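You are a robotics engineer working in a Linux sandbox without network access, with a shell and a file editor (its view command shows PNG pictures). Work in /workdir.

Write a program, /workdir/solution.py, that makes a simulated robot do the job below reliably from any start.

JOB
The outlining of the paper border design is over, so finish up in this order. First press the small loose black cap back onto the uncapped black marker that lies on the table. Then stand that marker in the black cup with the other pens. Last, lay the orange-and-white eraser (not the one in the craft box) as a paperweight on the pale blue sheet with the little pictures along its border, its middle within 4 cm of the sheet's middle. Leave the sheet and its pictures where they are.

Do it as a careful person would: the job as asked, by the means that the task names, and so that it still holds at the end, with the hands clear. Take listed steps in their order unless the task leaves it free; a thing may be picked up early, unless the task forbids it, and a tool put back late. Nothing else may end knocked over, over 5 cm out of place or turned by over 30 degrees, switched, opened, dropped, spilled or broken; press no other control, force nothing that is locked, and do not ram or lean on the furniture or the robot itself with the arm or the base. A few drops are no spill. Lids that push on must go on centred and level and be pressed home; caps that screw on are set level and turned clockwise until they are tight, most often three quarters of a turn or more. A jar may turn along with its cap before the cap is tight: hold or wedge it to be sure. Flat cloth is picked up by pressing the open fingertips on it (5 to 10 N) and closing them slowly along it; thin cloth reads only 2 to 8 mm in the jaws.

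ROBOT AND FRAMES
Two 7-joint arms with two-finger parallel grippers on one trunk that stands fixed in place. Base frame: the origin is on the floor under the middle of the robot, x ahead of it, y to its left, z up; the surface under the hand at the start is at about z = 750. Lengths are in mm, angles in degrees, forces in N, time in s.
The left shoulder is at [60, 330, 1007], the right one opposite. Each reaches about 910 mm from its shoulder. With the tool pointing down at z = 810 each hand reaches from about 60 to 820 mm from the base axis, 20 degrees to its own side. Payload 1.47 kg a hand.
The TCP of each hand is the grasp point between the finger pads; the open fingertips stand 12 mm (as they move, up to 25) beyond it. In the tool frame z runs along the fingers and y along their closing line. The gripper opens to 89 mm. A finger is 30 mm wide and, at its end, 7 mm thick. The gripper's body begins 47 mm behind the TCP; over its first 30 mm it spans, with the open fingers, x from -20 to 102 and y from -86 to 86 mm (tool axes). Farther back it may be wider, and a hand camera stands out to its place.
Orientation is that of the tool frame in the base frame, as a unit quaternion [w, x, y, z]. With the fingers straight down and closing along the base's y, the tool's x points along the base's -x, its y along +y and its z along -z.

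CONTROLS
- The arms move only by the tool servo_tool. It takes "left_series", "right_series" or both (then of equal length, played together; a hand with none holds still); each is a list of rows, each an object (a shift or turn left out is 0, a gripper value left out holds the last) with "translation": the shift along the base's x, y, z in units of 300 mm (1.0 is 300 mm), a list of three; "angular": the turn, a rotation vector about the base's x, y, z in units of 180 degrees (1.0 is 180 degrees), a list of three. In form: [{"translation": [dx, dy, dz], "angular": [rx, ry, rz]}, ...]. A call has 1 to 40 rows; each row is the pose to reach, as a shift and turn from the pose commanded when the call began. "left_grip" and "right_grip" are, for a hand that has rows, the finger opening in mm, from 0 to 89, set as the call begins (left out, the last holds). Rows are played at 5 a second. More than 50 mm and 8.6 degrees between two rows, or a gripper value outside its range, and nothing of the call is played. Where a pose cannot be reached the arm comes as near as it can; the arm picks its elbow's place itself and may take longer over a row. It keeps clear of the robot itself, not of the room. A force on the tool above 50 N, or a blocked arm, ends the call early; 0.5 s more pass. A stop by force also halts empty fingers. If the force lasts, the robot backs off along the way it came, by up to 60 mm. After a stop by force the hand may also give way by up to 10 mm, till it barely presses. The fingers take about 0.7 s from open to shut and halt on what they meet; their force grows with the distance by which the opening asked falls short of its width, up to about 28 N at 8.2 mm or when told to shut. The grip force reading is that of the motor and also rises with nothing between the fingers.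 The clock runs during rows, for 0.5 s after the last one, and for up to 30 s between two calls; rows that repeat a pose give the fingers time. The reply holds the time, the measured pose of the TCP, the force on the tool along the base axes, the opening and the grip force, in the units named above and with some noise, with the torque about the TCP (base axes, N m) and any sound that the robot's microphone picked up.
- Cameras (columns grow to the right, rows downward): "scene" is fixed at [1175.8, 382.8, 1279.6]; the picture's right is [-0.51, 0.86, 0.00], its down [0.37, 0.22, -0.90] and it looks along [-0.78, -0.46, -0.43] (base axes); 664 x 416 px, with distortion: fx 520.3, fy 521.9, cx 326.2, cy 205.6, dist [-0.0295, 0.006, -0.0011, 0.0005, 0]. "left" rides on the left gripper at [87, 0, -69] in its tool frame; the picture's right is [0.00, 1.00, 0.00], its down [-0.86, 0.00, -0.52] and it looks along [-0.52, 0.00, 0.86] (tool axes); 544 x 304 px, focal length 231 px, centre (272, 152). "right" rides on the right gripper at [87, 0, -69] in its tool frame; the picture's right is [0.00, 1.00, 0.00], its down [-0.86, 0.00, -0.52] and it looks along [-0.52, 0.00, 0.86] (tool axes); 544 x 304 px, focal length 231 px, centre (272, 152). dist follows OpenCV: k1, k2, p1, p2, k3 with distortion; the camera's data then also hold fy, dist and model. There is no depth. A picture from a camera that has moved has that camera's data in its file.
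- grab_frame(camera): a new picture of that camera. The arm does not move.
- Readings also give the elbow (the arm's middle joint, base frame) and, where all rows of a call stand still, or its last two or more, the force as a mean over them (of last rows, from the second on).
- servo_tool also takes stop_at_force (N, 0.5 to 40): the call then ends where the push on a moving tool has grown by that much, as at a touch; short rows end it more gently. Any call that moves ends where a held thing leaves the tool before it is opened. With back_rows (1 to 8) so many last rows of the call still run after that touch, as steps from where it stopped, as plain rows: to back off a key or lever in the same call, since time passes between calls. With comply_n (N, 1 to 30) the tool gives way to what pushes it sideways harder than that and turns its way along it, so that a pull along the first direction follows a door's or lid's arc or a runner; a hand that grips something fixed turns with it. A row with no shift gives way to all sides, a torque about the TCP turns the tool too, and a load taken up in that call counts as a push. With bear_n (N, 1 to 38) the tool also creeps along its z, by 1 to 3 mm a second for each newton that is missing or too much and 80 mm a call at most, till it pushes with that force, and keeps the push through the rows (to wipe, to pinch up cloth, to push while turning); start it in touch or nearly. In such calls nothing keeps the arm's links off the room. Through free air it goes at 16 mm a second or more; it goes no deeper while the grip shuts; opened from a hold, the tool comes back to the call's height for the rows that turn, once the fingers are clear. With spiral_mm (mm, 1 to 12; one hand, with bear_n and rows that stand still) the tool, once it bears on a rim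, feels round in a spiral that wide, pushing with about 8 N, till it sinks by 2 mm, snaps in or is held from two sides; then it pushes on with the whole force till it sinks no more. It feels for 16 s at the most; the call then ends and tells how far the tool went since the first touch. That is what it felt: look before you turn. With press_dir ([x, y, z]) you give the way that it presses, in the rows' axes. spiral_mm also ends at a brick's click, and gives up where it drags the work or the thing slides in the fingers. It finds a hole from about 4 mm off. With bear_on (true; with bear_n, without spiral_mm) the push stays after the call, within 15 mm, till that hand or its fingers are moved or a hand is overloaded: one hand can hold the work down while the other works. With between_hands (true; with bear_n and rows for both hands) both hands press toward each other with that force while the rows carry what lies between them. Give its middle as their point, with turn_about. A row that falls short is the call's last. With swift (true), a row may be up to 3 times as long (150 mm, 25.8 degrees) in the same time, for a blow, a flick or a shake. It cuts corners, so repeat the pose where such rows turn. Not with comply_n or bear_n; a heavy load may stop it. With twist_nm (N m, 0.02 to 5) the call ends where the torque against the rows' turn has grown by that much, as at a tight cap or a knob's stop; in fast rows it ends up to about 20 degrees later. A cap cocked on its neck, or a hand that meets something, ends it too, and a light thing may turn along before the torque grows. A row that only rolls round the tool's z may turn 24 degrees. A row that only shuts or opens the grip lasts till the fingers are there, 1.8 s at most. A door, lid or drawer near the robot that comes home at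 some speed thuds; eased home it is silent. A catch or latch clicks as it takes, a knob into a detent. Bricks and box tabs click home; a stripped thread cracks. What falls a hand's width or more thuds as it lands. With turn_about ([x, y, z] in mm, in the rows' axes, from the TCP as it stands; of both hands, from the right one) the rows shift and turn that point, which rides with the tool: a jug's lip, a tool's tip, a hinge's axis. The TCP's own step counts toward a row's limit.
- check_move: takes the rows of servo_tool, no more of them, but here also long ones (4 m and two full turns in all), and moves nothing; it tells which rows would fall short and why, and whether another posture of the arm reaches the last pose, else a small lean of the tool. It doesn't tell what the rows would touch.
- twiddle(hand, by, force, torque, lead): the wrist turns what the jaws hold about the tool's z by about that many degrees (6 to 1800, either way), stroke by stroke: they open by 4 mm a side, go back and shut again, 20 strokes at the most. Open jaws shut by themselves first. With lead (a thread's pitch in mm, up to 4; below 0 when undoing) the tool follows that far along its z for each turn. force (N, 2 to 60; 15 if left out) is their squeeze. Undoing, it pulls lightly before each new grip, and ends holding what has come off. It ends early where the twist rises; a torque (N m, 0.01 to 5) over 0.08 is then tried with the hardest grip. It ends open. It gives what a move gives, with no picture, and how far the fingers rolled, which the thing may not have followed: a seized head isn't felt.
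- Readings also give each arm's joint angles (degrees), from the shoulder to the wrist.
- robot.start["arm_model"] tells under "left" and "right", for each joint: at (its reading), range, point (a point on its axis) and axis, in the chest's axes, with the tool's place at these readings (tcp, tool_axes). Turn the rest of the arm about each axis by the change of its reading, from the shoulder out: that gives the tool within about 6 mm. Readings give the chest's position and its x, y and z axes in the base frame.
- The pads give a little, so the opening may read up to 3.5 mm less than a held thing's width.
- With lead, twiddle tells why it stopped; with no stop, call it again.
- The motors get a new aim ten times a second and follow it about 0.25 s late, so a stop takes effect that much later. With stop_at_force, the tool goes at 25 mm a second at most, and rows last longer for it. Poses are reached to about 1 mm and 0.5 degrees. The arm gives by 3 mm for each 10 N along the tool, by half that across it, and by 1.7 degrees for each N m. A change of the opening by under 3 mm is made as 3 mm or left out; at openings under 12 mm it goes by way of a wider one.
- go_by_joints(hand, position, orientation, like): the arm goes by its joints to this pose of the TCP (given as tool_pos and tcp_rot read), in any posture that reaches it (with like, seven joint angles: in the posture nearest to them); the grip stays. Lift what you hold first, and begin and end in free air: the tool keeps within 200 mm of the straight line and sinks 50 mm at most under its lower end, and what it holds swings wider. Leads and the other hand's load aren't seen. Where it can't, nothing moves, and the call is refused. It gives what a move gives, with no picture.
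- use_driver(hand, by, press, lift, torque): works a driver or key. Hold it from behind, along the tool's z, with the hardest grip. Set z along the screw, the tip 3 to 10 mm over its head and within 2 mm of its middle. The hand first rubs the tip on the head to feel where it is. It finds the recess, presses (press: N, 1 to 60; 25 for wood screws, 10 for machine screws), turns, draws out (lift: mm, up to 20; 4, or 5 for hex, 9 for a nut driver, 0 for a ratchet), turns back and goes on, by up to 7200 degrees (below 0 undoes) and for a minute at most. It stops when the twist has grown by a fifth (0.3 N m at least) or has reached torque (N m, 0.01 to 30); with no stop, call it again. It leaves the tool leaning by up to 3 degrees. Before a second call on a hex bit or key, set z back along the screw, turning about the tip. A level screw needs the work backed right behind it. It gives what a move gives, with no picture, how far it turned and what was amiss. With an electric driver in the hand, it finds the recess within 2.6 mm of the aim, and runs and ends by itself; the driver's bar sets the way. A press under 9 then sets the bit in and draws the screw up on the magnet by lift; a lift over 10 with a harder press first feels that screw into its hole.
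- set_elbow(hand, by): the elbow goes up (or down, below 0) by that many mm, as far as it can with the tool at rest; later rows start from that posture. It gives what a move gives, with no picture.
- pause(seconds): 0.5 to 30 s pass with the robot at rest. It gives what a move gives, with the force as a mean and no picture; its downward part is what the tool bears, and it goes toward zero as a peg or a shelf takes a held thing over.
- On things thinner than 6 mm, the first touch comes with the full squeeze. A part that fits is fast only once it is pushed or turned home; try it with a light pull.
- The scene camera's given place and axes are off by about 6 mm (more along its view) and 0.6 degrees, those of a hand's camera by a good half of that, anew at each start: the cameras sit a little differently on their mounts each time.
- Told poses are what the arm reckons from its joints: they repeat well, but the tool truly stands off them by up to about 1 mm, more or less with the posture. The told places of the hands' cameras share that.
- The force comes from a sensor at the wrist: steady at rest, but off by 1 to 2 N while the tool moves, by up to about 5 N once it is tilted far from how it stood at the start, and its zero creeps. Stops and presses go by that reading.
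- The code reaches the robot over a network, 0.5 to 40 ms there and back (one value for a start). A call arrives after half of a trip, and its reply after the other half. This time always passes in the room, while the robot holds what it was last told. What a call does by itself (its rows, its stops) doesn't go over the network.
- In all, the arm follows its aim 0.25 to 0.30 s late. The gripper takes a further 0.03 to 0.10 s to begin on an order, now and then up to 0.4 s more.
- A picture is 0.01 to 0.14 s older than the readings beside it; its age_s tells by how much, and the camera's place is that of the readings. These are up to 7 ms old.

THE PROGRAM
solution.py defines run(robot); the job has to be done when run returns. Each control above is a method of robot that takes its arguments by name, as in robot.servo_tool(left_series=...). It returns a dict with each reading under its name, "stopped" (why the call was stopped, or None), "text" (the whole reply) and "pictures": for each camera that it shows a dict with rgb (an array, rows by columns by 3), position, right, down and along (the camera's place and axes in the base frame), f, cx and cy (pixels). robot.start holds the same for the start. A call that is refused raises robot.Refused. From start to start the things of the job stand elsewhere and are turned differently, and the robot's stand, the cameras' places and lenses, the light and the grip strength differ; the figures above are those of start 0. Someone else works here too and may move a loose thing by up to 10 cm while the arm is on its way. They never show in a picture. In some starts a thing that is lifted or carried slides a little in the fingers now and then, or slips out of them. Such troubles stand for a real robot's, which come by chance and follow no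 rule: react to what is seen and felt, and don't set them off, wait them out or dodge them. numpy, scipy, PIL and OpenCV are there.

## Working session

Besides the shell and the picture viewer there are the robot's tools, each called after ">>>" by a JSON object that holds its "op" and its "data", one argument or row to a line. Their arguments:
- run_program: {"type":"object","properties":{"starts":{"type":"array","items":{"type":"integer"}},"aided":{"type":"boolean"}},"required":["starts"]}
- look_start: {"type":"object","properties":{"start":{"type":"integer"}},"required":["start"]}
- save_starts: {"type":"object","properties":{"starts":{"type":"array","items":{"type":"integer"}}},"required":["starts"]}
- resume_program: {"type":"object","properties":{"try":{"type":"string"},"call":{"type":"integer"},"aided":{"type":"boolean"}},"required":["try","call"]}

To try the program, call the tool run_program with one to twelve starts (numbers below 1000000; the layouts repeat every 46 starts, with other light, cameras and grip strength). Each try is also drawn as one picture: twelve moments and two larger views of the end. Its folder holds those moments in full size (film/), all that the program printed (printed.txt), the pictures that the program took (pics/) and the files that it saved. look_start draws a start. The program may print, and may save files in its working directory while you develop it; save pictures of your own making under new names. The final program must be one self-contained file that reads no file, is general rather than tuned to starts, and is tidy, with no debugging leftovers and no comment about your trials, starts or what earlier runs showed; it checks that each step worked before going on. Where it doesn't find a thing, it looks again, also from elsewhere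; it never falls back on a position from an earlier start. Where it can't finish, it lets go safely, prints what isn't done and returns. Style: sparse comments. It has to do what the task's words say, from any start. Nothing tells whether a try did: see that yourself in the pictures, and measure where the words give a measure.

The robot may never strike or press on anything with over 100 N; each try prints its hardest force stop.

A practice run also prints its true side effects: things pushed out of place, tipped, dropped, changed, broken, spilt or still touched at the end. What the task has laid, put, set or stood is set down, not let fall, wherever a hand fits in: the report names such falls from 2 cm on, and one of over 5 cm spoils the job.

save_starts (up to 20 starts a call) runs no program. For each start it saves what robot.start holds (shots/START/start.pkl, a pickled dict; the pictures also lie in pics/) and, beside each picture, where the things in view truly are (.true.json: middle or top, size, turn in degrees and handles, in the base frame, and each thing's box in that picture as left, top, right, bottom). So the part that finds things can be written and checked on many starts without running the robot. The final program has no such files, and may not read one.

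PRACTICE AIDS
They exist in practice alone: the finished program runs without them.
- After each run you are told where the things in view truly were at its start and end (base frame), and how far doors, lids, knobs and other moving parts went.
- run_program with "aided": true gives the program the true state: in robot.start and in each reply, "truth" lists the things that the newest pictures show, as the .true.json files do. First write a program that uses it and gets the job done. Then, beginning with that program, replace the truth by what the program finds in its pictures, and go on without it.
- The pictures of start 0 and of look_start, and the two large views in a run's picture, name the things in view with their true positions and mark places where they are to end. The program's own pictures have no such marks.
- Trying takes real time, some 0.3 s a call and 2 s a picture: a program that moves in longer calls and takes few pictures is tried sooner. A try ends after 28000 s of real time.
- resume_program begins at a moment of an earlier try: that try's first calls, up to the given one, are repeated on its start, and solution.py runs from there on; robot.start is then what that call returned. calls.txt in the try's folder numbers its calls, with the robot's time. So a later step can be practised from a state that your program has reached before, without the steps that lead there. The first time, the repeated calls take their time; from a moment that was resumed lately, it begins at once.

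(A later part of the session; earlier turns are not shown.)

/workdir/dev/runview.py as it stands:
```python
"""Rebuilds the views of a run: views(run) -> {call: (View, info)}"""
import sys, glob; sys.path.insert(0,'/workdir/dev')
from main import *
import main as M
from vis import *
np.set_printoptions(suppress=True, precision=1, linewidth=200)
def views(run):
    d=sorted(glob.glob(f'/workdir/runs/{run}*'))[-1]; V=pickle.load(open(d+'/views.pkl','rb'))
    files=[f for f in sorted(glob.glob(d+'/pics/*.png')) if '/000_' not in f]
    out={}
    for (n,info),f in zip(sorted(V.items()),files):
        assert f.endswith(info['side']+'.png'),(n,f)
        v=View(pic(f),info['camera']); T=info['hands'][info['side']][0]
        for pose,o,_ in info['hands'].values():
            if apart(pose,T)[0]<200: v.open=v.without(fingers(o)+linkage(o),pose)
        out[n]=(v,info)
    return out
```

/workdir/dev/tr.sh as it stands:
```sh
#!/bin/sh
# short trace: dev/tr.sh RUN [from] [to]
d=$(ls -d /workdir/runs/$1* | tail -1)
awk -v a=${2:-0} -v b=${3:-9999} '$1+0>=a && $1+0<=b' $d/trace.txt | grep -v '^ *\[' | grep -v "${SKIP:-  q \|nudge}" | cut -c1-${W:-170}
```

```bash
cd /workdir && sed -n 940,1400p dev/main.py
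```

```text
                if self.travel(hand, grasp.hover, grasp.opening, [grasp.pose]):
                    break
                self.failures += [grasp.pose] * 3
            else:
                return False
            found = self.spot(self.look(hand), name)
            if not found:
                raise Setback(f'the {name} is not where it was')
            before, thing = thing, found[0]
            self.known[name] = thing
            if thing.shape is before.shape and close(thing.pose, before.pose, 8, 8):
                self.take(hand, thing, grasp._replace(pose=thing.pose @ inv(before.pose) @ grasp.pose))
                return True
        raise Setback(f'the {name} does not stay in one place')

    def take(self, hand, thing, grasp):
        name = thing.shape.name
        hand.go(grasp.hover)
        blocked = hand.feel(shift(z=8) @ grasp.pose, force=4)
        if not blocked:
            advance = (finger_end(grasp.width) - finger_end(grasp.opening)) * -grasp.pose[2, 2]
            touched = hand.feel(shift(z=0 if thing.shape.upright else -7 - advance) @ grasp.pose, step=1.5)
            blocked = touched and hand.pose[2, 3] > grasp.pose[2, 3] + 2.5
            if not blocked and not thing.shape.upright:
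                hand.nudge((advance + (1.2 if thing.shape is ERASER else 0.5)) * Z)
        if not blocked:
            seen = fit_resting(self.look(hand), thing)
            if seen.match > 0.35 and close(seen.pose, thing.pose, 5, 8):
                hand.set_jaws(0)
                if abs(hand.opening - grasp.width) < 3.5:
                    hand.load = Thing(thing.shape, inv(hand.pose) @ thing.pose)
                    hand.go(shift(z=LIFT) @ hand.pose)
                    return
                hand.set_jaws(grasp.opening)
        self.failures.append(grasp.pose)
        hand.go(shift(z=10) @ hand.pose, grasp.hover)
        raise Setback(f'the fingers did not get round the {name}')

    def placements(self, hand, load, goals, margin=np.inf):
        """The (cost, hand pose) pairs that would set the load down at the goals, best first."""
        options, best = [], np.inf
        relative = [spin(roll * X) @ inv(load.pose) for roll in (0, 180)]
        opening = 18 + np.ptp(carry(load.pose, np.vstack(load.shape.parts))[:, 1])
        for cost, goal in sorted(goals, key=lambda goal: goal[0]):
            if cost > best + margin:
                break
            pose = min((goal @ each for each in relative), key=lambda pose: pose[2, 2] > 0)
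            if norm(pose[:3, 3] - 247 * pose[:3, 2] - hand.shoulder) < WRIST_REACH + 76:
                cost += self.strain(hand, [pose, shift(z=LIFT) @ pose], opening, spare=load.shape.name)
                options.append((cost, pose))
                best = min(best, cost)
        return sorted((option for option in options if option[0] < np.inf), key=lambda option: option[0])

    def put_down(self, hand, goals, load=None):
        """Sets the load down; with `load` given, the table turns it in the jaws until it lies like that."""
        load = load or hand.load
        for _, pose in self.placements(hand, load, goals)[:12]:
            ends = load.shape.balls()[[0, -1], :3]
            sag = max(carry(pose @ load.pose, ends) - carry(pose @ hand.load.pose, ends), key=lambda end: end[2])
            first, second = (shift(*sag * [a, a, b] + 10 * Z) @ pose for a, b in ((1.4, 1), (0.4, 0.7)))
            if not self.travel(hand, shift(z=LIFT - 10) @ first, then=[pose]):
                continue
            if hand.feel(first) and hand.pose[2, 3] > first[2, 3] + 10 + sag[2]:
                hand.go(shift(z=LIFT - 10) @ first)
                continue
            if sag[2] > 5:
                hand.feel(second, shift(z=3) @ pose, force=15)
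            hand.feel(shift(z=-8) @ pose, force=2.5, step=1.5)
            self.known[load.shape.name] = Thing(load.shape, pose @ load.pose)
            hand.set_jaws(min(hand.opening + 18, 89))
            hand.go(shift(z=LIFT) @ hand.pose)
            return
        raise Setback(f'there is no way to set the {load.shape.name} down')

    def free_places(self, shape):
        """Poses for a thing on open parts of the table, with their costs."""
        spots, posts, places = box(range(320, 561, 40), range(-120, 321, 40), [TABLE]), self.posts(shape.name), []
        room = np.minimum(self.table_room(spots), [self.distance_to(posts, np.append(s, 0)[None]) - 40 for s in spots])
        costs = np.maximum(130 - room, 0) / 20 + norm(spots - [420, 80, TABLE], axis=1) / 150 + 100 * (room < 25)
        for _ in range(5):
            i = costs.argmin()
            places += [(costs[i], shape.resting(*spots[i, :2], yaw)) for yaw in range(0, 360, 30) if costs[i] < 100]
            costs[norm(spots - spots[i], axis=1) < 90] = 100
        return places

    def fetch(self, name, users, goals=None):
        """One of the hands takes a thing as the next step needs it, first moving it to a better place if need be."""
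        shape, costs = self.known[name].shape, {}

        def cost_of_placing(hand, thing, grasp, places):
            load = Thing(thing.shape, inv(grasp.pose) @ thing.pose)
            key = hand, id(places), tuple(load.pose.round(1).flat)
            if key not in costs:
                costs[key] = min((cost for cost, _ in self.placements(hand, load, places, 0)), default=np.inf)
            return costs[key]

        def cost_of_use(hand, thing, grasp):
            return np.inf if not grasp.ready else cost_of_placing(hand, thing, grasp, goals) if goals else 0

        def cost_of_moving(hand, thing, grasp):
            return cost_of_placing(hand, thing, grasp, handy)

        def ranked(hands, thing, extra_cost):
            best = [(self.choose_grasps(hand, thing, extra_cost)[:1], hand) for hand in hands]
            return sorted(((grasp[0].cost, hand) for grasp, hand in best if grasp), key=lambda option: option[0])

        for _, hand in ranked(users, self.known[name], cost_of_use):
            if self.pick(hand, name, cost_of_use):
                return hand
        handy = [(cost + use, pose) for cost, pose in self.free_places(shape)
                 for use, _ in ranked(users, Thing(shape, pose), cost_of_use)[:1]]
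        movers = [hand for _, hand in ranked(self.link.hands, self.known[name], cost_of_moving)]
        for hand in sorted(movers, key=lambda hand: hand.load is not None):
            self.let_go(hand)
            if self.pick(hand, name, cost_of_moving):
                self.put_down(hand, handy)
                raise Setback(f'the {name} had to be moved to a better place first')
        raise Setback(f'there is no way to take the {name}')

    def let_go(self, hand):
        """Sets down on the table whatever the hand holds."""
        if not hand.load:
            return
        load, pads = hand.load, (finger_end(11) - 5) * Z
        if load.shape.name == 'marker':
            pinch = carry(inv(load.pose), pads)[0]
            load = Thing(load.shape, shift(*pads) @ tool(180 * (load.pose[0, 0] < 0)) @ shift(-pinch))
        self.put_down(hand, self.free_places(load.shape), load)

    # ---- capping

    HANGING = shift(-8, 0, finger_end(12)) @ spin(65 * Y) @ shift(15 - DOME)  # the marker, held by its cap

    @staticmethod
    def facing(marker, x):
        """The right hand's pose on the marker's axis, pointing at it, with its fingertips at x."""
        return marker @ shift(x) @ spin(90 * X) @ spin(-90 * Y) @ shift(z=-finger_end(0))

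    def cap_ahead(self, marker, gap):
        """The right hand's pose that brings the cap's mouth this far before the marker's tip."""
        return marker @ shift(TIP + gap - MOUTH) @ spin(90 * X) @ inv(self.right.load.pose)

    def capping_strain(self, marker):
        """How awkward it is for the two arms to work on the marker in this pose."""
        left, right = self.left, self.right
        holding, regrasp = marker @ inv(left.load.pose), marker @ spin(90 * X) @ inv(self.HANGING)
        poses = [self.facing(marker, TIP + 35), self.facing(marker, DOME - 10), regrasp, shift(z=60) @ regrasp]
        if right.load:
            poses += [self.cap_ahead(marker, gap) for gap in (-27, 30)]
        if min(gap_between(left.balls(holding, 11), right.balls(pose, 34)) for pose in poses[:3] + poses[4:]) < 0:
            return np.inf
        return self.strain(left, [holding], 35, left.load) + self.strain(right, poses, 35)

    def meeting_places(self):
        """Poses for the marker, tip up and to the right, at which both hands have room and a plain background."""
        left, right, options = self.left, self.right, []
        for x, y, z, heading, tilt in product((330, 400), range(0, 241, 60), (920, 970, 1020), (-115, -95), (60, 72)):
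            marker = shift(x, y, z) @ tool(heading, tilt) @ shift(-TIP)
            holding, watching = marker @ inv(left.load.pose), self.facing(marker, TIP + 35)
            cost = self.capping_strain(marker)
            if cost == np.inf:
                continue
            for hand, pose, stations in ((left, holding, (45, 80)), (right, watching, (-60, 60))):
                eye = carry(pose, hand.mount[:3, 3])
                for point in carry(marker, box(stations, [0], [0])):
                    behind = eye + (point - eye) * (TABLE - eye[2]) / min(point[2] - eye[2], -1)
                    cost += 2 * ramp(self.table_room(behind), 45, 10) + 2 * self.hidden(point, behind)
            cost += norm([x - 360, y - 60, 2 * (z - 890)]) / 150 + abs(heading + 95) / 30 + self.distrust(marker, 90)
            options.append((cost, marker))
        return [marker for _, marker in sorted(options, key=lambda option: option[0])]

    def meet(self):
        left, right = self.left, self.right
        for hand in self.link.hands:
            if hand.load:
                hand.load = Thing(hand.load.shape, squared(hand.load.pose))
        for marker in self.meeting_places()[:6]:
            watching = self.facing(marker, TIP + 35)
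            if (self.travel(right, watching @ shift(z=-50), None if right.load else 34)
                    and self.travel(left, marker @ inv(left.load.pose), alone=False)):
                return
        raise Setback('the hands find no place to meet')

    def measure_marker(self):
        """Both cameras find out how the left hand holds the marker, and whether it is capped."""
        left, right = self.left, self.right
        right.go(self.facing(left.held.pose, TIP + 35))
        views = [self.look(left), self.look(right)]
        if right.load:
            for view in views:
                view.open = view.without([CAP_BODY], right.held.pose, 6)
        pinch = inv(left.load.pose)[0, 3]
        pose = fit_held(views, left.held, pinch)
        if pose is None:
            self.failures.append(left.held.pose)
        drooping = left.load.pose @ shift(pinch) @ spin(60 * Y) @ shift(-pinch - 15)
        left.load = Thing(left.load.shape, drooping if pose is None else inv(left.pose) @ pose)
        if not -24 < left.load.pose[0, 3] < 0 or self.capping_strain(left.held.pose) == np.inf:
            right.go(right.pose @ shift(z=-50))
            self.let_go(left)
            raise Setback('the marker has shifted too far in the fingers')
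        return left.held.pose

    def line_up(self, marker):
        """Brings the cap's mouth right before the tip, as the left camera sees them."""
        left, right = self.left, self.right
        right.go(self.cap_ahead(marker, 25))
        for gap in (12, 6, 6, 6):
            right.go(self.cap_ahead(marker, gap))
            view = self.look(left)
            again = fit([view], BARE.parts, marker, np.array([3, 0.3, 0.3, 0, 0.3, 0.3]))
            if again.match < 0.45 or not close(again.pose, marker, 2.5, 2):
                raise Setback('the marker has slid in the fingers')
            cap = fit_held([view], right.held, 8)
            if cap is None:
                self.failures.append(marker)
                right.go(right.pose @ shift(z=-50))
                self.let_go(right)
                raise Setback('the cap cannot be made out in the hand')
            right.load = Thing(right.load.shape, squared(inv(right.pose) @ cap))
            if close(right.pose, self.cap_ahead(marker, 6), 1.0, 2.5):
                return

    def push(self, direction, limit, stroke):
        """The right hand presses on in small steps, easing any side load, until the cap snaps home."""
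        left, right = self.left, self.right
        right.nudge(0 * direction)
        rest, start = right.force, right.pose[:3, 3] - left.pose[:3, 3]
        self.link.sounds = ''
        for _ in range(45):
            load = right.force - rest
            pressure = -load @ direction
            gone = (right.pose[:3, 3] - left.pose[:3, 3] - start) @ direction
            if 'snap' in self.link.sounds or pressure > limit - 1 or gone > stroke:
                break
            aside = np.clip(0.35 * (load + pressure * direction), -0.8, 0.8)
            right.nudge(direction * min(3, (limit - pressure) / STIFFNESS) + aside)
        self.snapped = 'snap' in self.link.sounds
        self.ease(direction, rest)

    def ease(self, direction, rest):
        """Takes the load off between the hands without pulling."""
        for _ in range(6):
            pressure = (rest - self.right.force) @ direction
            if abs(pressure) < 1.5:
                return
            self.right.nudge(-direction * np.clip(0.6 * pressure / STIFFNESS, -10, 10))

    def put_cap_on(self, marker):
        left, right = self.left, self.right
        inward = -marker[:3, 0]
        try:
            self.line_up(marker)
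            self.push(inward, 22, 6 + TIP - SEAT - MOUTH + 3)
            depth = TIP - carry(inv(left.held.pose) @ right.held.pose, MOUTH * X)[0]
            if depth < 12:
                raise Setback('the cap does not go over the tip')
        except Setback:
            if apart(left.pose, right.pose)[0] < 130:
                right.go(shift(*-45 * inward) @ right.pose)
            raise
        right.set_jaws(34)
        left.load = Thing(CAPPED, left.load.pose)
        self.known.pop('cap', None)
        right.go(shift(*-35 * inward) @ right.pose)

    def press_home(self, marker):
        """Presses on the cap's top with the shut fingertips."""
        self.right.go(self.facing(marker, DOME + 30), grip=0)
        self.right.go(self.facing(marker, DOME + 20))
        self.push(-marker[:3, 0], 38, 34)
        self.right.go(self.facing(marker, DOME + 30), grip=34)

    def hand_over(self, marker):
        """The right hand takes the marker by its cap, if that stands a light pull."""
        left, right = self.left, self.right
        outward = marker[:3, 0]
        grip = marker @ spin(90 * X) @ inv(self.HANGING)
        right.go(shift(*30 * outward) @ grip, grip, grip=34)
        right.nudge(0 * outward)
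        rest = right.force
        right.set_jaws(0)
        if not 9.5 < right.opening < 15:
            right.set_jaws(34)
            right.go(shift(*45 * outward) @ grip)
            raise Setback('the fingers did not get round the cap')
        self.ease(-outward, rest)
        slack = right.force
        right.nudge(2.5 * outward)
        fast = (slack - right.force) @ outward > 1.2
        right.nudge(-2.5 * outward)
        if not fast:
            self.snapped = False
            right.set_jaws(34)
            right.go(shift(*45 * outward) @ grip)
            raise Setback('the cap is not fast')
        right.load = Thing(CAPPED, squared(inv(right.pose) @ left.held.pose))
        left.set_jaws(34)
        left.go(left.pose @ shift(z=-60))
        right.go(shift(z=60) @ right.pose)

    def cap_marker(self):
        """Ends with the capped marker hanging from the right hand."""
        left, right = self.left, self.right
        if not left.load:
            if self.locate(left, 'marker').shape is BARE:
                self.snapped = False
            self.fetch('marker', [left])
        if left.load.shape is BARE and not right.load:
            self.locate(right, 'cap')
            self.fetch('cap', [right])
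        self.meet()
        marker = self.measure_marker()
        if left.load.shape is BARE:
            self.put_cap_on(marker)
            marker = self.measure_marker()
        if not self.snapped:
            self.press_home(marker)
            marker = self.measure_marker()
        self.hand_over(marker)

    # ---- the cup

    def hanging(self, place, height, turn, lean):
        """The right hand's pose that has the marker's butt at this height over a place, its top leaning back."""
        marker = tool(self.right.azimuth(place) + turn, lean) @ spin(90 * Y) @ shift(67)
        return shift(*place[:2], height) @ marker @ inv(self.right.load.pose)

    def hang_over(self, place, by_camera=False):
        """Brings the marker's butt, or else the camera, above a place; gives the turn and the lean."""
        right, options = self.right, []
        for turn, lean in product(range(-60, 61, 20), (0, 6, 12, 18, 24)):
            pose = self.hanging(place, PEN_TOPS + 12, turn, lean)
            if by_camera:
                pose = shift(*(place - carry(pose, right.mount[:3, 3]))[:2]) @ pose
            options.append((self.strain(right, [pose], 13) + abs(turn) / 100 + lean / 5, pose, turn, lean))
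        for cost, pose, turn, lean in sorted(options, key=lambda option: option[0])[:5]:
            if cost < np.inf and self.travel(right, pose):
                return turn, lean
        raise Setback('the marker cannot be brought over the cup')

    def check_hanging(self):
        """Looks at the cup and at how the marker hangs; gives the view and whether the marker was made out."""
        right = self.right
        view = self.look(right)
        cups = self.spot(view, 'cup')
        if not cups:
            self.locate(right, 'cup')
            raise Setback('the cup is not where it was')
        self.known['cup'] = cups[0]
        pose = fit_held([view], right.held, DOME - 8, 0.5)
        if pose is not None:
            right.load = Thing(CAPPED, inv(right.pose) @ pose)
        return view, pose is not None

    def stand_in_cup(self):
        right = self.right
        for back in (60, 110, 160):
            cup = self.known['cup']
            self.hang_over(cup.place - back * spin(right.azimuth(cup.place) * Z)[:3, 0], by_camera=True)
            if self.check_hanging()[1]:
                break
        self.hang_over(self.known['cup'].place, by_camera=True)
        view, _ = self.check_hanging()
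        spot = free_spot(view, self.known['cup'])
        for dx, dy in ((0, 0), (5, 0), (0, 5), (-5, 0), (0, -5)):
            turn, lean = self.hang_over(spot + [dx, dy, 0])
            above, below = right.pose, self.hanging(spot + [dx, dy, 0], CUP_FLOOR, turn, lean / 3)
            if not right.feel(shift(z=18) @ below):
                right.feel(shift(z=-10) @ below, force=2.5, step=1.5)
            if right.pose[2, 3] < below[2, 3] + 20:
                right.set_jaws(22)
                self.known.pop('marker', None)
                right.go(shift(z=40) @ right.pose, shift(z=90) @ right.pose @ shift(z=-15))
                return
            right.go(above)
        raise Setback('the marker finds no room in the cup')

    def marker_in_cup(self):
        """Whether the table round the cup shows no marker or cap."""
        view = self.look_at(self.right, self.known['cup'].place, 330)
        for name in ('marker', 'cap'):
            for thing in self.spot(view, name)[:1] if view else []:
                near = self.look_at(self.right, thing.place, 240)
                if near and self.spot(near, name):
                    self.known[name] = thing
                    return False
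        return True

    def put_marker_away(self):
        if not (self.right.load and self.right.load.shape is CAPPED):
            self.cap_marker()
        self.todo = self.todo[-2:]
        self.stand_in_cup()
        if not self.marker_in_cup():
            raise Setback('the marker is not in the cup')
        self.todo = self.todo[-1:]

    # ---- the eraser

    def on_sheet(self):
        """Poses for the eraser at or near the sheet's middle."""
        middle = self.known['sheet'].place
        return [(norm(offset) ** 2 / 200, ERASER.resting(*(middle + offset)[:2], yaw))
                for offset in box(range(-24, 25, 8), range(-24, 25, 8), [0]) if norm(offset) < 30
                for yaw in range(0, 360, 15)]

    def lay_eraser(self):
        hand = next((hand for hand in self.link.hands if hand.load), None)
        if hand is None:
            sheet = self.locate(self.right, 'sheet')
            if norm((self.locate(self.right, 'eraser').place - sheet.place)[:2]) < 34:
                self.todo = []
                return
            hand = self.fetch('eraser', self.link.hands, self.on_sheet())
        self.put_down(hand, self.on_sheet())

    # ---- all of it

    def work(self):
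        self.survey()
        setbacks = Counter()
        while max(setbacks.values(), default=0) < 7 and setbacks.total() < 30:
            try:
                if 'cup' not in self.known:
                    self.locate(self.right, 'cup')
                if len(self.todo) > 1:
                    self.put_marker_away()
                elif self.todo:
                    self.lay_eraser()
                else:
                    return
            except Setback as setback:
                setbacks[str(setback)] += 1
                print(f'Trying again: {setback}.')
        raise Stuck('too many setbacks')

    def withdraw(self):
        for hand in self.link.hands:
            for step in (self.let_go, self.park):
                try:
                    step(hand)
                except Setback as setback:
                    print(f'While withdrawing: {setback}.')


def run(robot):
    job = Job(robot)
    try:
        job.work()
    except Stuck as reason:
        print(f'Stopping: {reason}.')
    job.withdraw()
    print('Not done: ' + '; '.join(job.todo) + '.' if job.todo else 'Done.')
```

```bash
cd /workdir && cat runs/020_start1/printed.txt; ls runs/020_start1; cat runs/020_start33/printed.txt; cat runs/020_start34/printed.txt; sed -i 's#d=$(ls -d /workdir/runs/$1\* | tail -1)#d=/workdir/runs/$1; [ -d $d ] || d=$(ls -d /workdir/runs/$1* | tail -1)#' dev/tr.sh; sed -i "s#d=sorted(glob.glob(f'/workdir/runs/{run}\*'))\[-1\]#d=(glob.glob(f'/workdir/runs/{run}') or sorted(glob.glob(f'/workdir/runs/{run}*')))[-1]#" dev/runview.py; cat dev/tr.sh; grep -n "glob" dev/runview.py
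```

```text
Done.
cpu 22 calls 157
calls.txt
film
film.png
pics
printed.txt
solution.py
trace.txt
views.pkl
Trying again: the fingers did not get round the marker.
Trying again: the marker slipped out of the fingers.
Trying again: the cap slipped out of the fingers.
Trying again: there is no way to take the cap.
Trying again: there is no way to take the cap.
Trying again: there is no way to take the cap.
Trying again: there is no way to take the cap.
Trying again: the marker slipped out of the fingers.
Trying again: the hands find no place to meet.
Trying again: the hands find no place to meet.
Trying again: the cap slipped out of the fingers.
Trying again: the cap had to be moved to a better place first.
Trying again: the hands find no place to meet.
Trying again: the hands find no place to meet.
Trying again: the hands find no place to meet.
Trying again: the hands find no place to meet.
Trying again: the hands find no place to meet.
Stopping: too many setbacks.
Not done: cap the marker; stand the marker in the cup; lay the eraser on the sheet.
cpu 104 calls 690
Stopping: the eraser is nowhere to be seen.
Not done: lay the eraser on the sheet.
cpu 48 calls 197
#!/bin/sh
# short trace: dev/tr.sh RUN [from] [to]
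d=/workdir/runs/$1; [ -d $d ] || d=$(ls -d /workdir/runs/$1* | tail -1)
awk -v a=${2:-0} -v b=${3:-9999} '$1+0>=a && $1+0<=b' $d/trace.txt | grep -v '^ *\[' | grep -v "${SKIP:-  q \|nudge}" | cut -c1-${W:-170}
2:import sys, glob; sys.path.insert(0,'/workdir/dev')
8:    d=(glob.glob(f'/workdir/runs/{run}') or sorted(glob.glob(f'/workdir/runs/{run}*')))[-1]; V=pickle.load(open(d+'/views.pkl','rb'))
9:    files=[f for f in sorted(glob.glob(d+'/pics/*.png')) if '/000_' not in f]
```

View /workdir/runs/020_start1/film.png

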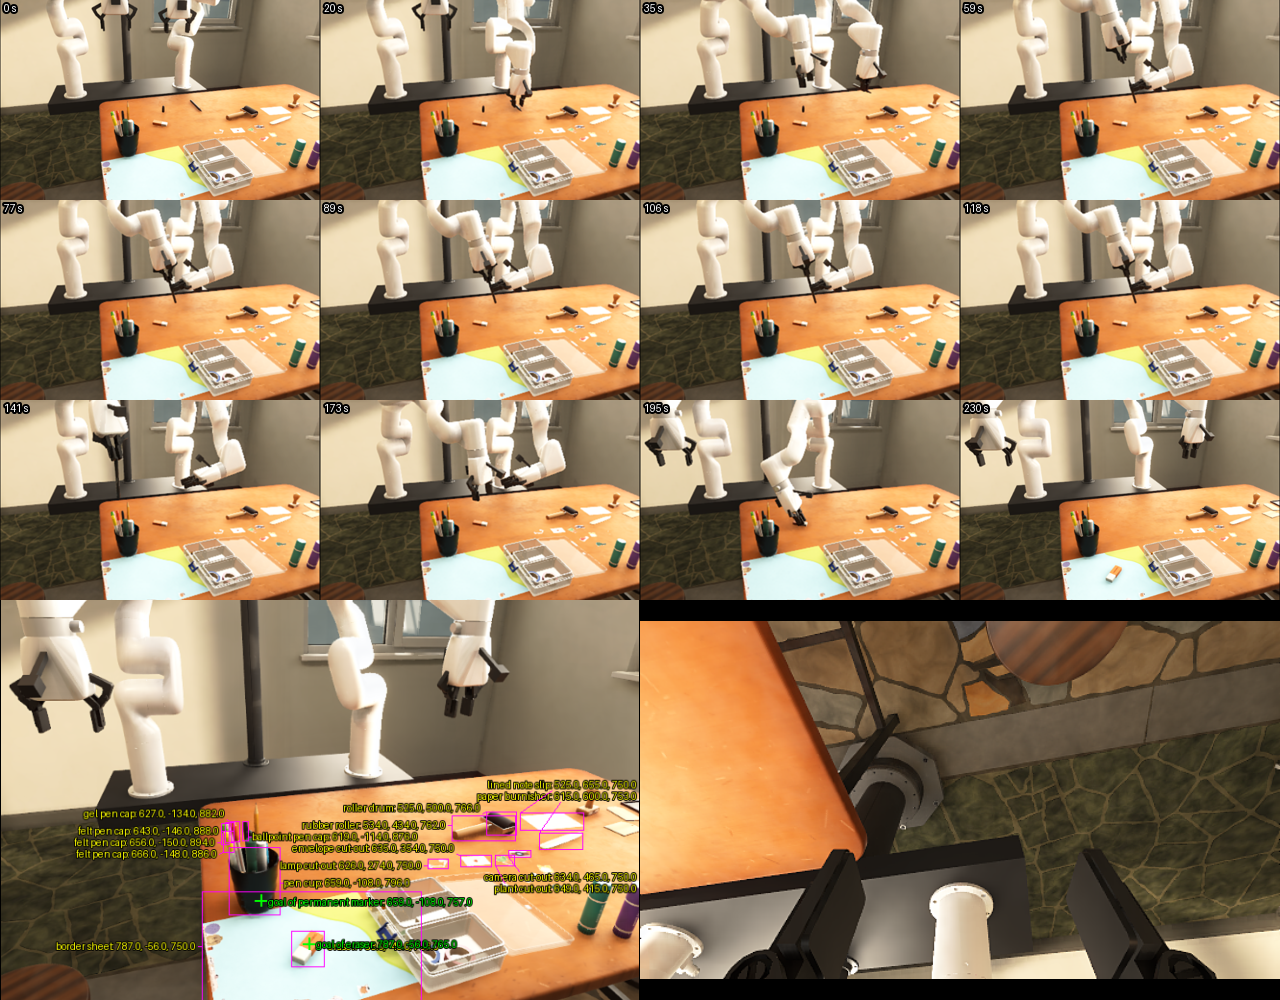

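```bash
cd /workdir && W=150 sh dev/tr.sh 020_start1 95 125; ls runs/020_start1/pics | tail -12; ls runs/020_start1/film
```

```text
 96   fit_held (view95 view96) <CAPPED [402.  139.4 857.7] y-95> ok d [-0.9 -0.1 -0.9] [ 0.   0.3 -0.1] 0.55 0.88
 96 > hand_over [[402.1 140.5 857.1] h-95 l72]
104 > stand_in_cup 
106   travel right [[ 558.4 -147.9 1090.1] h20 l25] = True
107   spot view107 cup = (<CUP [ 659.8 -107.4  795. ] y0>)
107   fit_held (view107) <CAPPED [ 563.6 -146.7 1005.6] y-143> ok d [-2.1  0.2 -1.3] [ 0.   0.5 -0.4] 0.60 0.81
109   travel right [[ 614.7 -126.3 1091.1] h20 l25] = True
110   spot view110 cup = (<CUP [ 659.6 -107.8  795. ] y0>)
110   fit_held (view110) <CAPPED [ 617.  -125.3 1006.1] y2> ok d [ 1.4 -0.   0.5] [ 0.  -0.   0.1] 0.60 0.86
110   free_spot view110 <CUP [ 659.6 -107.8  795. ] y0> = [ 655.3 -112.   795. ]
112   travel right [[ 652.2 -113.1 1090.2] h20 l25] = True
113   feel right [[ 652.2 -113.1  923.2] h20 l25] = False
114   feel right [[ 652.2 -113.1  895.2] h20 l25] = True
116 > marker_in_cup 
118   travel right [[ 659.4 -110.5 1024. ] h20 l22] 89 = True
119   spot view119 marker = ()
119   spot view119 cap = ()
119 > locate right sheet
122   travel right [[738.4 -74.4 973.8] h21 l34] 89 = True
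123   spot view123 sheet = (<SHEET [788.  -55.6 750. ] y4> <SHEET [790.3 -87.3 750. ] y4> +1)
123 > locate right eraser
125   travel right [[517.2  58.6 896.4] h41 l10] 89 = True
146_right.json
146_right.png
149_right.json
149_right.png
156_left.json
156_left.png
161_left.json
161_left.png
178_right.json
178_right.png
181_right.json
181_right.png
00_0s.png
01_20s.png
02_35s.png
03_59s.png
04_77s.png
05_89s.png
06_106s.png
07_118s.png
08_141s.png
09_173s.png
10_195s.png
11_230s.png
```

```bash
cd /workdir && SKIP='nudge\|  q \|feel' W=170 sh dev/tr.sh 020_start33 | head -150
```

```text
  0   spot view marker = (<BARE [387.1 177.4 755.5] y-0> <BARE [386.6 177.3 755.5] y-0> +13)
  0   spot view cap = (<STANDING_CAP [402.4  -1.  767. ] y0> <LYING_CAP [340.8 177.9 756.2] y-4> +2)
  0   spot view cup = (<CUP [485.9   7.8 795. ] y0> <CUP [486.1   7.9 795. ] y0>)
  0   spot view eraser = (<ERASER [ 663.1 -169.3  756. ] y128> <ERASER [696.8 341.5 756. ] y103>)
  0   spot view sheet = (<SHEET [ 790.  -161.3  750. ] y3> <SHEET [ 790.  -161.1  750. ] y3> +1)
  0 > locate left marker
  3   travel left [[402.8 170.9 899.5] h-25 l10] 89 = True
  4   spot view4 marker = (<BARE [386.3 180.9 755.5] y-0> <BARE [386.4 180.9 755.5] y-0> +19)
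  6   travel left [[398.3 180.8 840.7] h-0 l0] 33 ([[398.3 180.8 775.7] h-0 l0]) = True
  7   spot view7 marker = (<BARE [386.2 180.2 755.5] y-0> <BARE [386.3 180.2 755.5] y-0> +19)
  7 > take left <BARE [386.2 180.2 755.5] y-0> <G c0.1 [[398.2 180.1 775.7] h-0 l0] w11>
 13 !! take the fingers did not get round the marker
 13 > locate left marker
 15   travel left [[402.  173.8 899.5] h-25 l10] 89 = True
 16   spot view16 marker = (<BARE [437.  253.  755.5] y-2> <BARE [436.9 252.9 755.5] y-2> +2)
 19   travel left [[449.  252.6 840.7] h-2 l0] 33 ([[449.  252.6 775.7] h-2 l0]) = True
 20   spot view20 marker = (<BARE [436.5 252.4 755.5] y-2> <BARE [436.5 252.3 755.5] y-2> +12)
 20 > take left <BARE [436.5 252.4 755.5] y-2> <G c0.0 [[448.5 252.  775.7] h-2 l0] w11>
 27 > locate right cap
 30   travel right [[356.4  -7.  899.1] h9 l34] 89 = True
 31   spot view31 cap = (<STANDING_CAP [400.    2.2 767. ] y0> <STANDING_CAP [400.    2.2 767. ] y0>)
 33   travel right [[371.7  10.1 845.1] h164 l25] 34.5 ([[394.1   3.8 785.2] h164 l25]) = True
 34   spot view34 cap = (<STANDING_CAP [400.8   0.2 767. ] y0> <STANDING_CAP [400.8   0.2 767. ] y0> +7)
 34 > take right <STANDING_CAP [400.8   0.2 767. ] y0> <G c7.7 [[394.8   1.9 785.2] h164 l25] w12.5>
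 40 > meet 
 40 > park left array(29, 4)
 42   travel left [[350. 340. 870.] h2 l0] = True
 45   travel right [[ 397.1  146.4 1023.9] h-5 l18] None = True
 47   stopped: stopped in row 18 (left hand): the held thing left the tool; the commanded pose is now the measured one None
 47 !! travel the marker slipped out of the fingers
 47 > locate left marker
 47 > park right array(23, 4)
 50   travel right [[ 430. -160.  870.] h25 l0] = True
 52   travel left [[453.2 249.7 899.5] h-12 l10] 89 = True
 53   spot view53 marker = (<BARE [320.9 260.3 755.5] y-15> <BARE [320.7 260.3 755.5] y-15> +22)
 55   travel left [[332.5 257.3 840.7] h-15 l0] 33 ([[332.5 257.3 775.7] h-15 l0]) = True
 56   spot view56 marker = (<BARE [320.6 259.7 755.5] y-15> <BARE [320.4 259.8 755.5] y-15> +11)
 56 > take left <BARE [320.6 259.7 755.5] y-15> <G c0.0 [[332.2 256.7 775.7] h-15 l0] w11>
 63 > meet 
 65   stopped: stopped in row 11 (right hand): the held thing left the tool; the commanded pose is now the measured one thud
 65 !! travel the cap slipped out of the fingers
 65 > locate right cap
 67   travel right [[354.6  -6.  899.1] h9 l34] 89 = True
 68   spot view68 cap = (<STANDING_CAP [430.6 -82.8 767. ] y0> <STANDING_CAP [430.6 -82.9 767. ] y0> +2)
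 71   travel right [[ 432.5 -112.2  845.1] h-86 l25] 34.5 ([[430.9 -89.  785.2] h-86 l25]) = True
 72   spot view72 cap = (<LYING_CAP [898.  367.7 756.2] y-123> <LYING_CAP [899.  369.6 756.2] y56>)
 72 > locate right cap
 74   travel left [[ 768.7  381.2 1032.5] h4 l22] None = True
 75   spot view75 cap = (<STANDING_CAP [861.7 313.9 767. ] y0>)
 77   travel left [[ 711.9  144.3 1028.1] h-16 l34] None = True
 78   spot view78 cap = ()
 80   travel left [[ 626.9  387.2 1024.5] h6 l10] None = True
 81   spot view81 cap = ()
 84   travel right [[ 562.4  133.5 1027.1] h43 l22] 89 = True
 85   spot view85 cap = (<STANDING_CAP [628.  153.6 767. ] y0>)
 87   travel right [[613.5 142.7 905.9] h40 l22] 89 = True
 88   spot view88 cap = ()
 90   travel right [[622.3 136.4 905.9] h75 l22] 89 = True
 91   spot view91 cap = ()
 93   travel right [[ 708.2 -143.8 1021.9] h16 l34] 89 = True
 94   spot view94 cap = ()
 96   travel left [[ 406.1  392.4 1024.5] h10 l10] None = True
 97   spot view97 cap = ()
 99   travel right [[ 616.9 -106.2 1020.2] h22 l10] 89 = True
100   spot view100 cap = (<STANDING_CAP [429.2 -82.8 767. ] y0> <STANDING_CAP [429.3 -82.8 767. ] y0> +3)
102   travel right [[413.6 -91.9 905.9] h34 l22] 89 = True
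103   spot view103 cap = (<STANDING_CAP [431.3 -84.1 767. ] y0> <STANDING_CAP [431.2 -84.1 767. ] y0>)
105   travel right [[ 433.1 -113.5  845.1] h-86 l25] 34.5 ([[431.6 -90.3 785.2] h-86 l25]) = True
106   spot view106 cap = (<LYING_CAP [902.9 374.7 756.2] y54>)
106 > locate right cap
108   travel left [[ 768.7  381.2 1032.5] h4 l22] None = True
109   spot view109 cap = (<STANDING_CAP [761.4 349.5 767. ] y0>)
111   travel left [[ 711.9  144.3 1028.1] h-16 l34] None = True
112   spot view112 cap = ()
114   travel left [[ 626.9  387.2 1024.5] h6 l10] None = True
115   spot view115 cap = ()
117   travel right [[ 562.4  133.5 1027.1] h43 l22] 89 = True
118   spot view118 cap = (<STANDING_CAP [628.1 154.  767. ] y0>)
120   travel right [[613.6 143.2 905.9] h40 l22] 89 = True
121   spot view121 cap = ()
123   travel right [[622.5 136.9 905.9] h75 l22] 89 = True
124   spot view124 cap = ()
127   travel right [[ 708.2 -143.8 1021.9] h16 l34] 89 = True
128   spot view128 cap = ()
130   travel left [[ 406.1  392.4 1024.5] h10 l10] None = True
131   spot view131 cap = ()
133   travel right [[ 616.9 -106.2 1020.2] h22 l10] 89 = True
134   spot view134 cap = (<STANDING_CAP [429.1 -82.5 767. ] y0> <STANDING_CAP [429.  -82.5 767. ] y0> +2)
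136   travel right [[413.5 -91.6 905.9] h34 l22] 89 = True
137   spot view137 cap = (<STANDING_CAP [430.7 -84.  767. ] y0>)
139   travel right [[ 432.6 -113.4  845.1] h-86 l25] 34.5 ([[431.1 -90.2 785.2] h-86 l25]) = True
140   spot view140 cap = (<LYING_CAP [904.9 377.2 756.2] y55> <STANDING_CAP [432.1 -86.  767. ] y0>)
140 > locate right cap
142   travel left [[ 768.7  381.2 1032.5] h4 l22] None = True
143   spot view143 cap = (<STANDING_CAP [762.2 348.4 767. ] y0>)
145   travel left [[ 711.9  144.3 1028.1] h-16 l34] None = True
146   spot view146 cap = ()
148   travel left [[ 626.9  387.2 1024.5] h6 l10] None = True
149   spot view149 cap = ()
151   travel right [[ 562.4  133.5 1027.1] h43 l22] 89 = True
152   spot view152 cap = (<STANDING_CAP [628.5 153.8 767. ] y0>)
154   travel right [[614.1 143.  905.9] h40 l22] 89 = True
155   spot view155 cap = ()
157   travel right [[622.9 136.6 905.9] h75 l22] 89 = True
158   spot view158 cap = ()
161   travel right [[ 708.2 -143.8 1021.9] h16 l34] 89 = True
162   spot view162 cap = ()
164   travel left [[ 406.1  392.4 1024.5] h10 l10] None = True
165   spot view165 cap = ()
167   travel right [[ 616.9 -106.2 1020.2] h22 l10] 89 = True
168   spot view168 cap = (<STANDING_CAP [428.9 -82.7 767. ] y0> <STANDING_CAP [428.5 -82.7 767. ] y0> +2)
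170   travel right [[413.3 -91.8 905.9] h34 l22] 89 = True
171   spot view171 cap = (<STANDING_CAP [430.7 -84.  767. ] y0>)
173   travel right [[ 432.5 -113.3  845.1] h-86 l25] 34.5 ([[431.1 -90.1 785.2] h-86 l25]) = True
174   spot view174 cap = (<LYING_CAP [898.2 365.9 756.2] y-124> <LYING_CAP [899.3 368.  756.2] y56> +2)
174 > locate right cap
176   travel left [[ 768.7  381.2 1032.5] h4 l22] None = True
177   spot view177 cap = (<LYING_CAP [818.5   0.5 756.2] y93> <STANDING_CAP [762.1 348.2 767. ] y0>)
179   travel right [[775.4 -17.  888.3] h24 l34] 89 = True
180   spot view180 cap = ()
182   travel right [[779.5 -61.1 875.7] h59 l46] 89 = True
183   spot view183 cap = ()
185   travel left [[ 711.9  144.3 1028.1] h-16 l34] None = True
186   spot view186 cap = ()
188   travel left [[ 626.9  387.2 1024.5] h6 l10] None = True
189   spot view189 cap = ()
192   travel right [[ 562.4  133.5 1027.1] h43 l22] 89 = True
193   spot view193 cap = (<STANDING_CAP [628.2 154.3 767. ] y0>)
195   travel right [[613.7 143.4 905.9] h40 l22] 89 = True
196   spot view196 cap = ()
198   travel right [[622.5 137.1 905.9] h75 l22] 89 = True
199   spot view199 cap = ()
201   travel right [[ 708.2 -143.8 1021.9] h16 l34] 89 = True
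202   spot view202 cap = ()
204   travel left [[ 406.1  392.4 1024.5] h10 l10] None = True
205   spot view205 cap = ()
207   travel right [[ 616.9 -106.2 1020.2] h22 l10] 89 = True
208   spot view208 cap = (<STANDING_CAP [429.6 -82.6 767. ] y0> <STANDING_CAP [429.5 -82.6 767. ] y0> +2)
210   travel right [[414.  -91.7 905.9] h34 l22] 89 = True
211   spot view211 cap = (<STANDING_CAP [430.5 -84.2 767. ] y0>)
213   travel right [[ 432.4 -113.5  845.1] h-86 l25] 34.5 ([[430.9 -90.3 785.2] h-86 l25]) = True
214   spot view214 cap = (<STANDING_CAP [432.  -86.3 767. ] y0> <LYING_CAP [894.  363.4 756.2] y-123> +1)
214 > take right <STANDING_CAP [432.  -86.3 767. ] y0> <G c3.5 [[432.4 -92.5 785.2] h-86 l25] w12.5>
220 > meet 
222   travel right [[ 397.1   86.4 1023.9] h-5 l18] None = True
224   stopped: stopped in row 18 (left hand): the held thing left the tool; the commanded pose is now the measured one thud, thud
224 !! travel the marker slipped out of the fingers
224 > locate left marker
226   travel left [[337.1 256.  899.4] h-15 l10] 89 = True
227   spot view227 marker = (<BARE [336.6 369.7 755.5] y99> <BARE [336.5 369.9 755.5] y99> +7)
```

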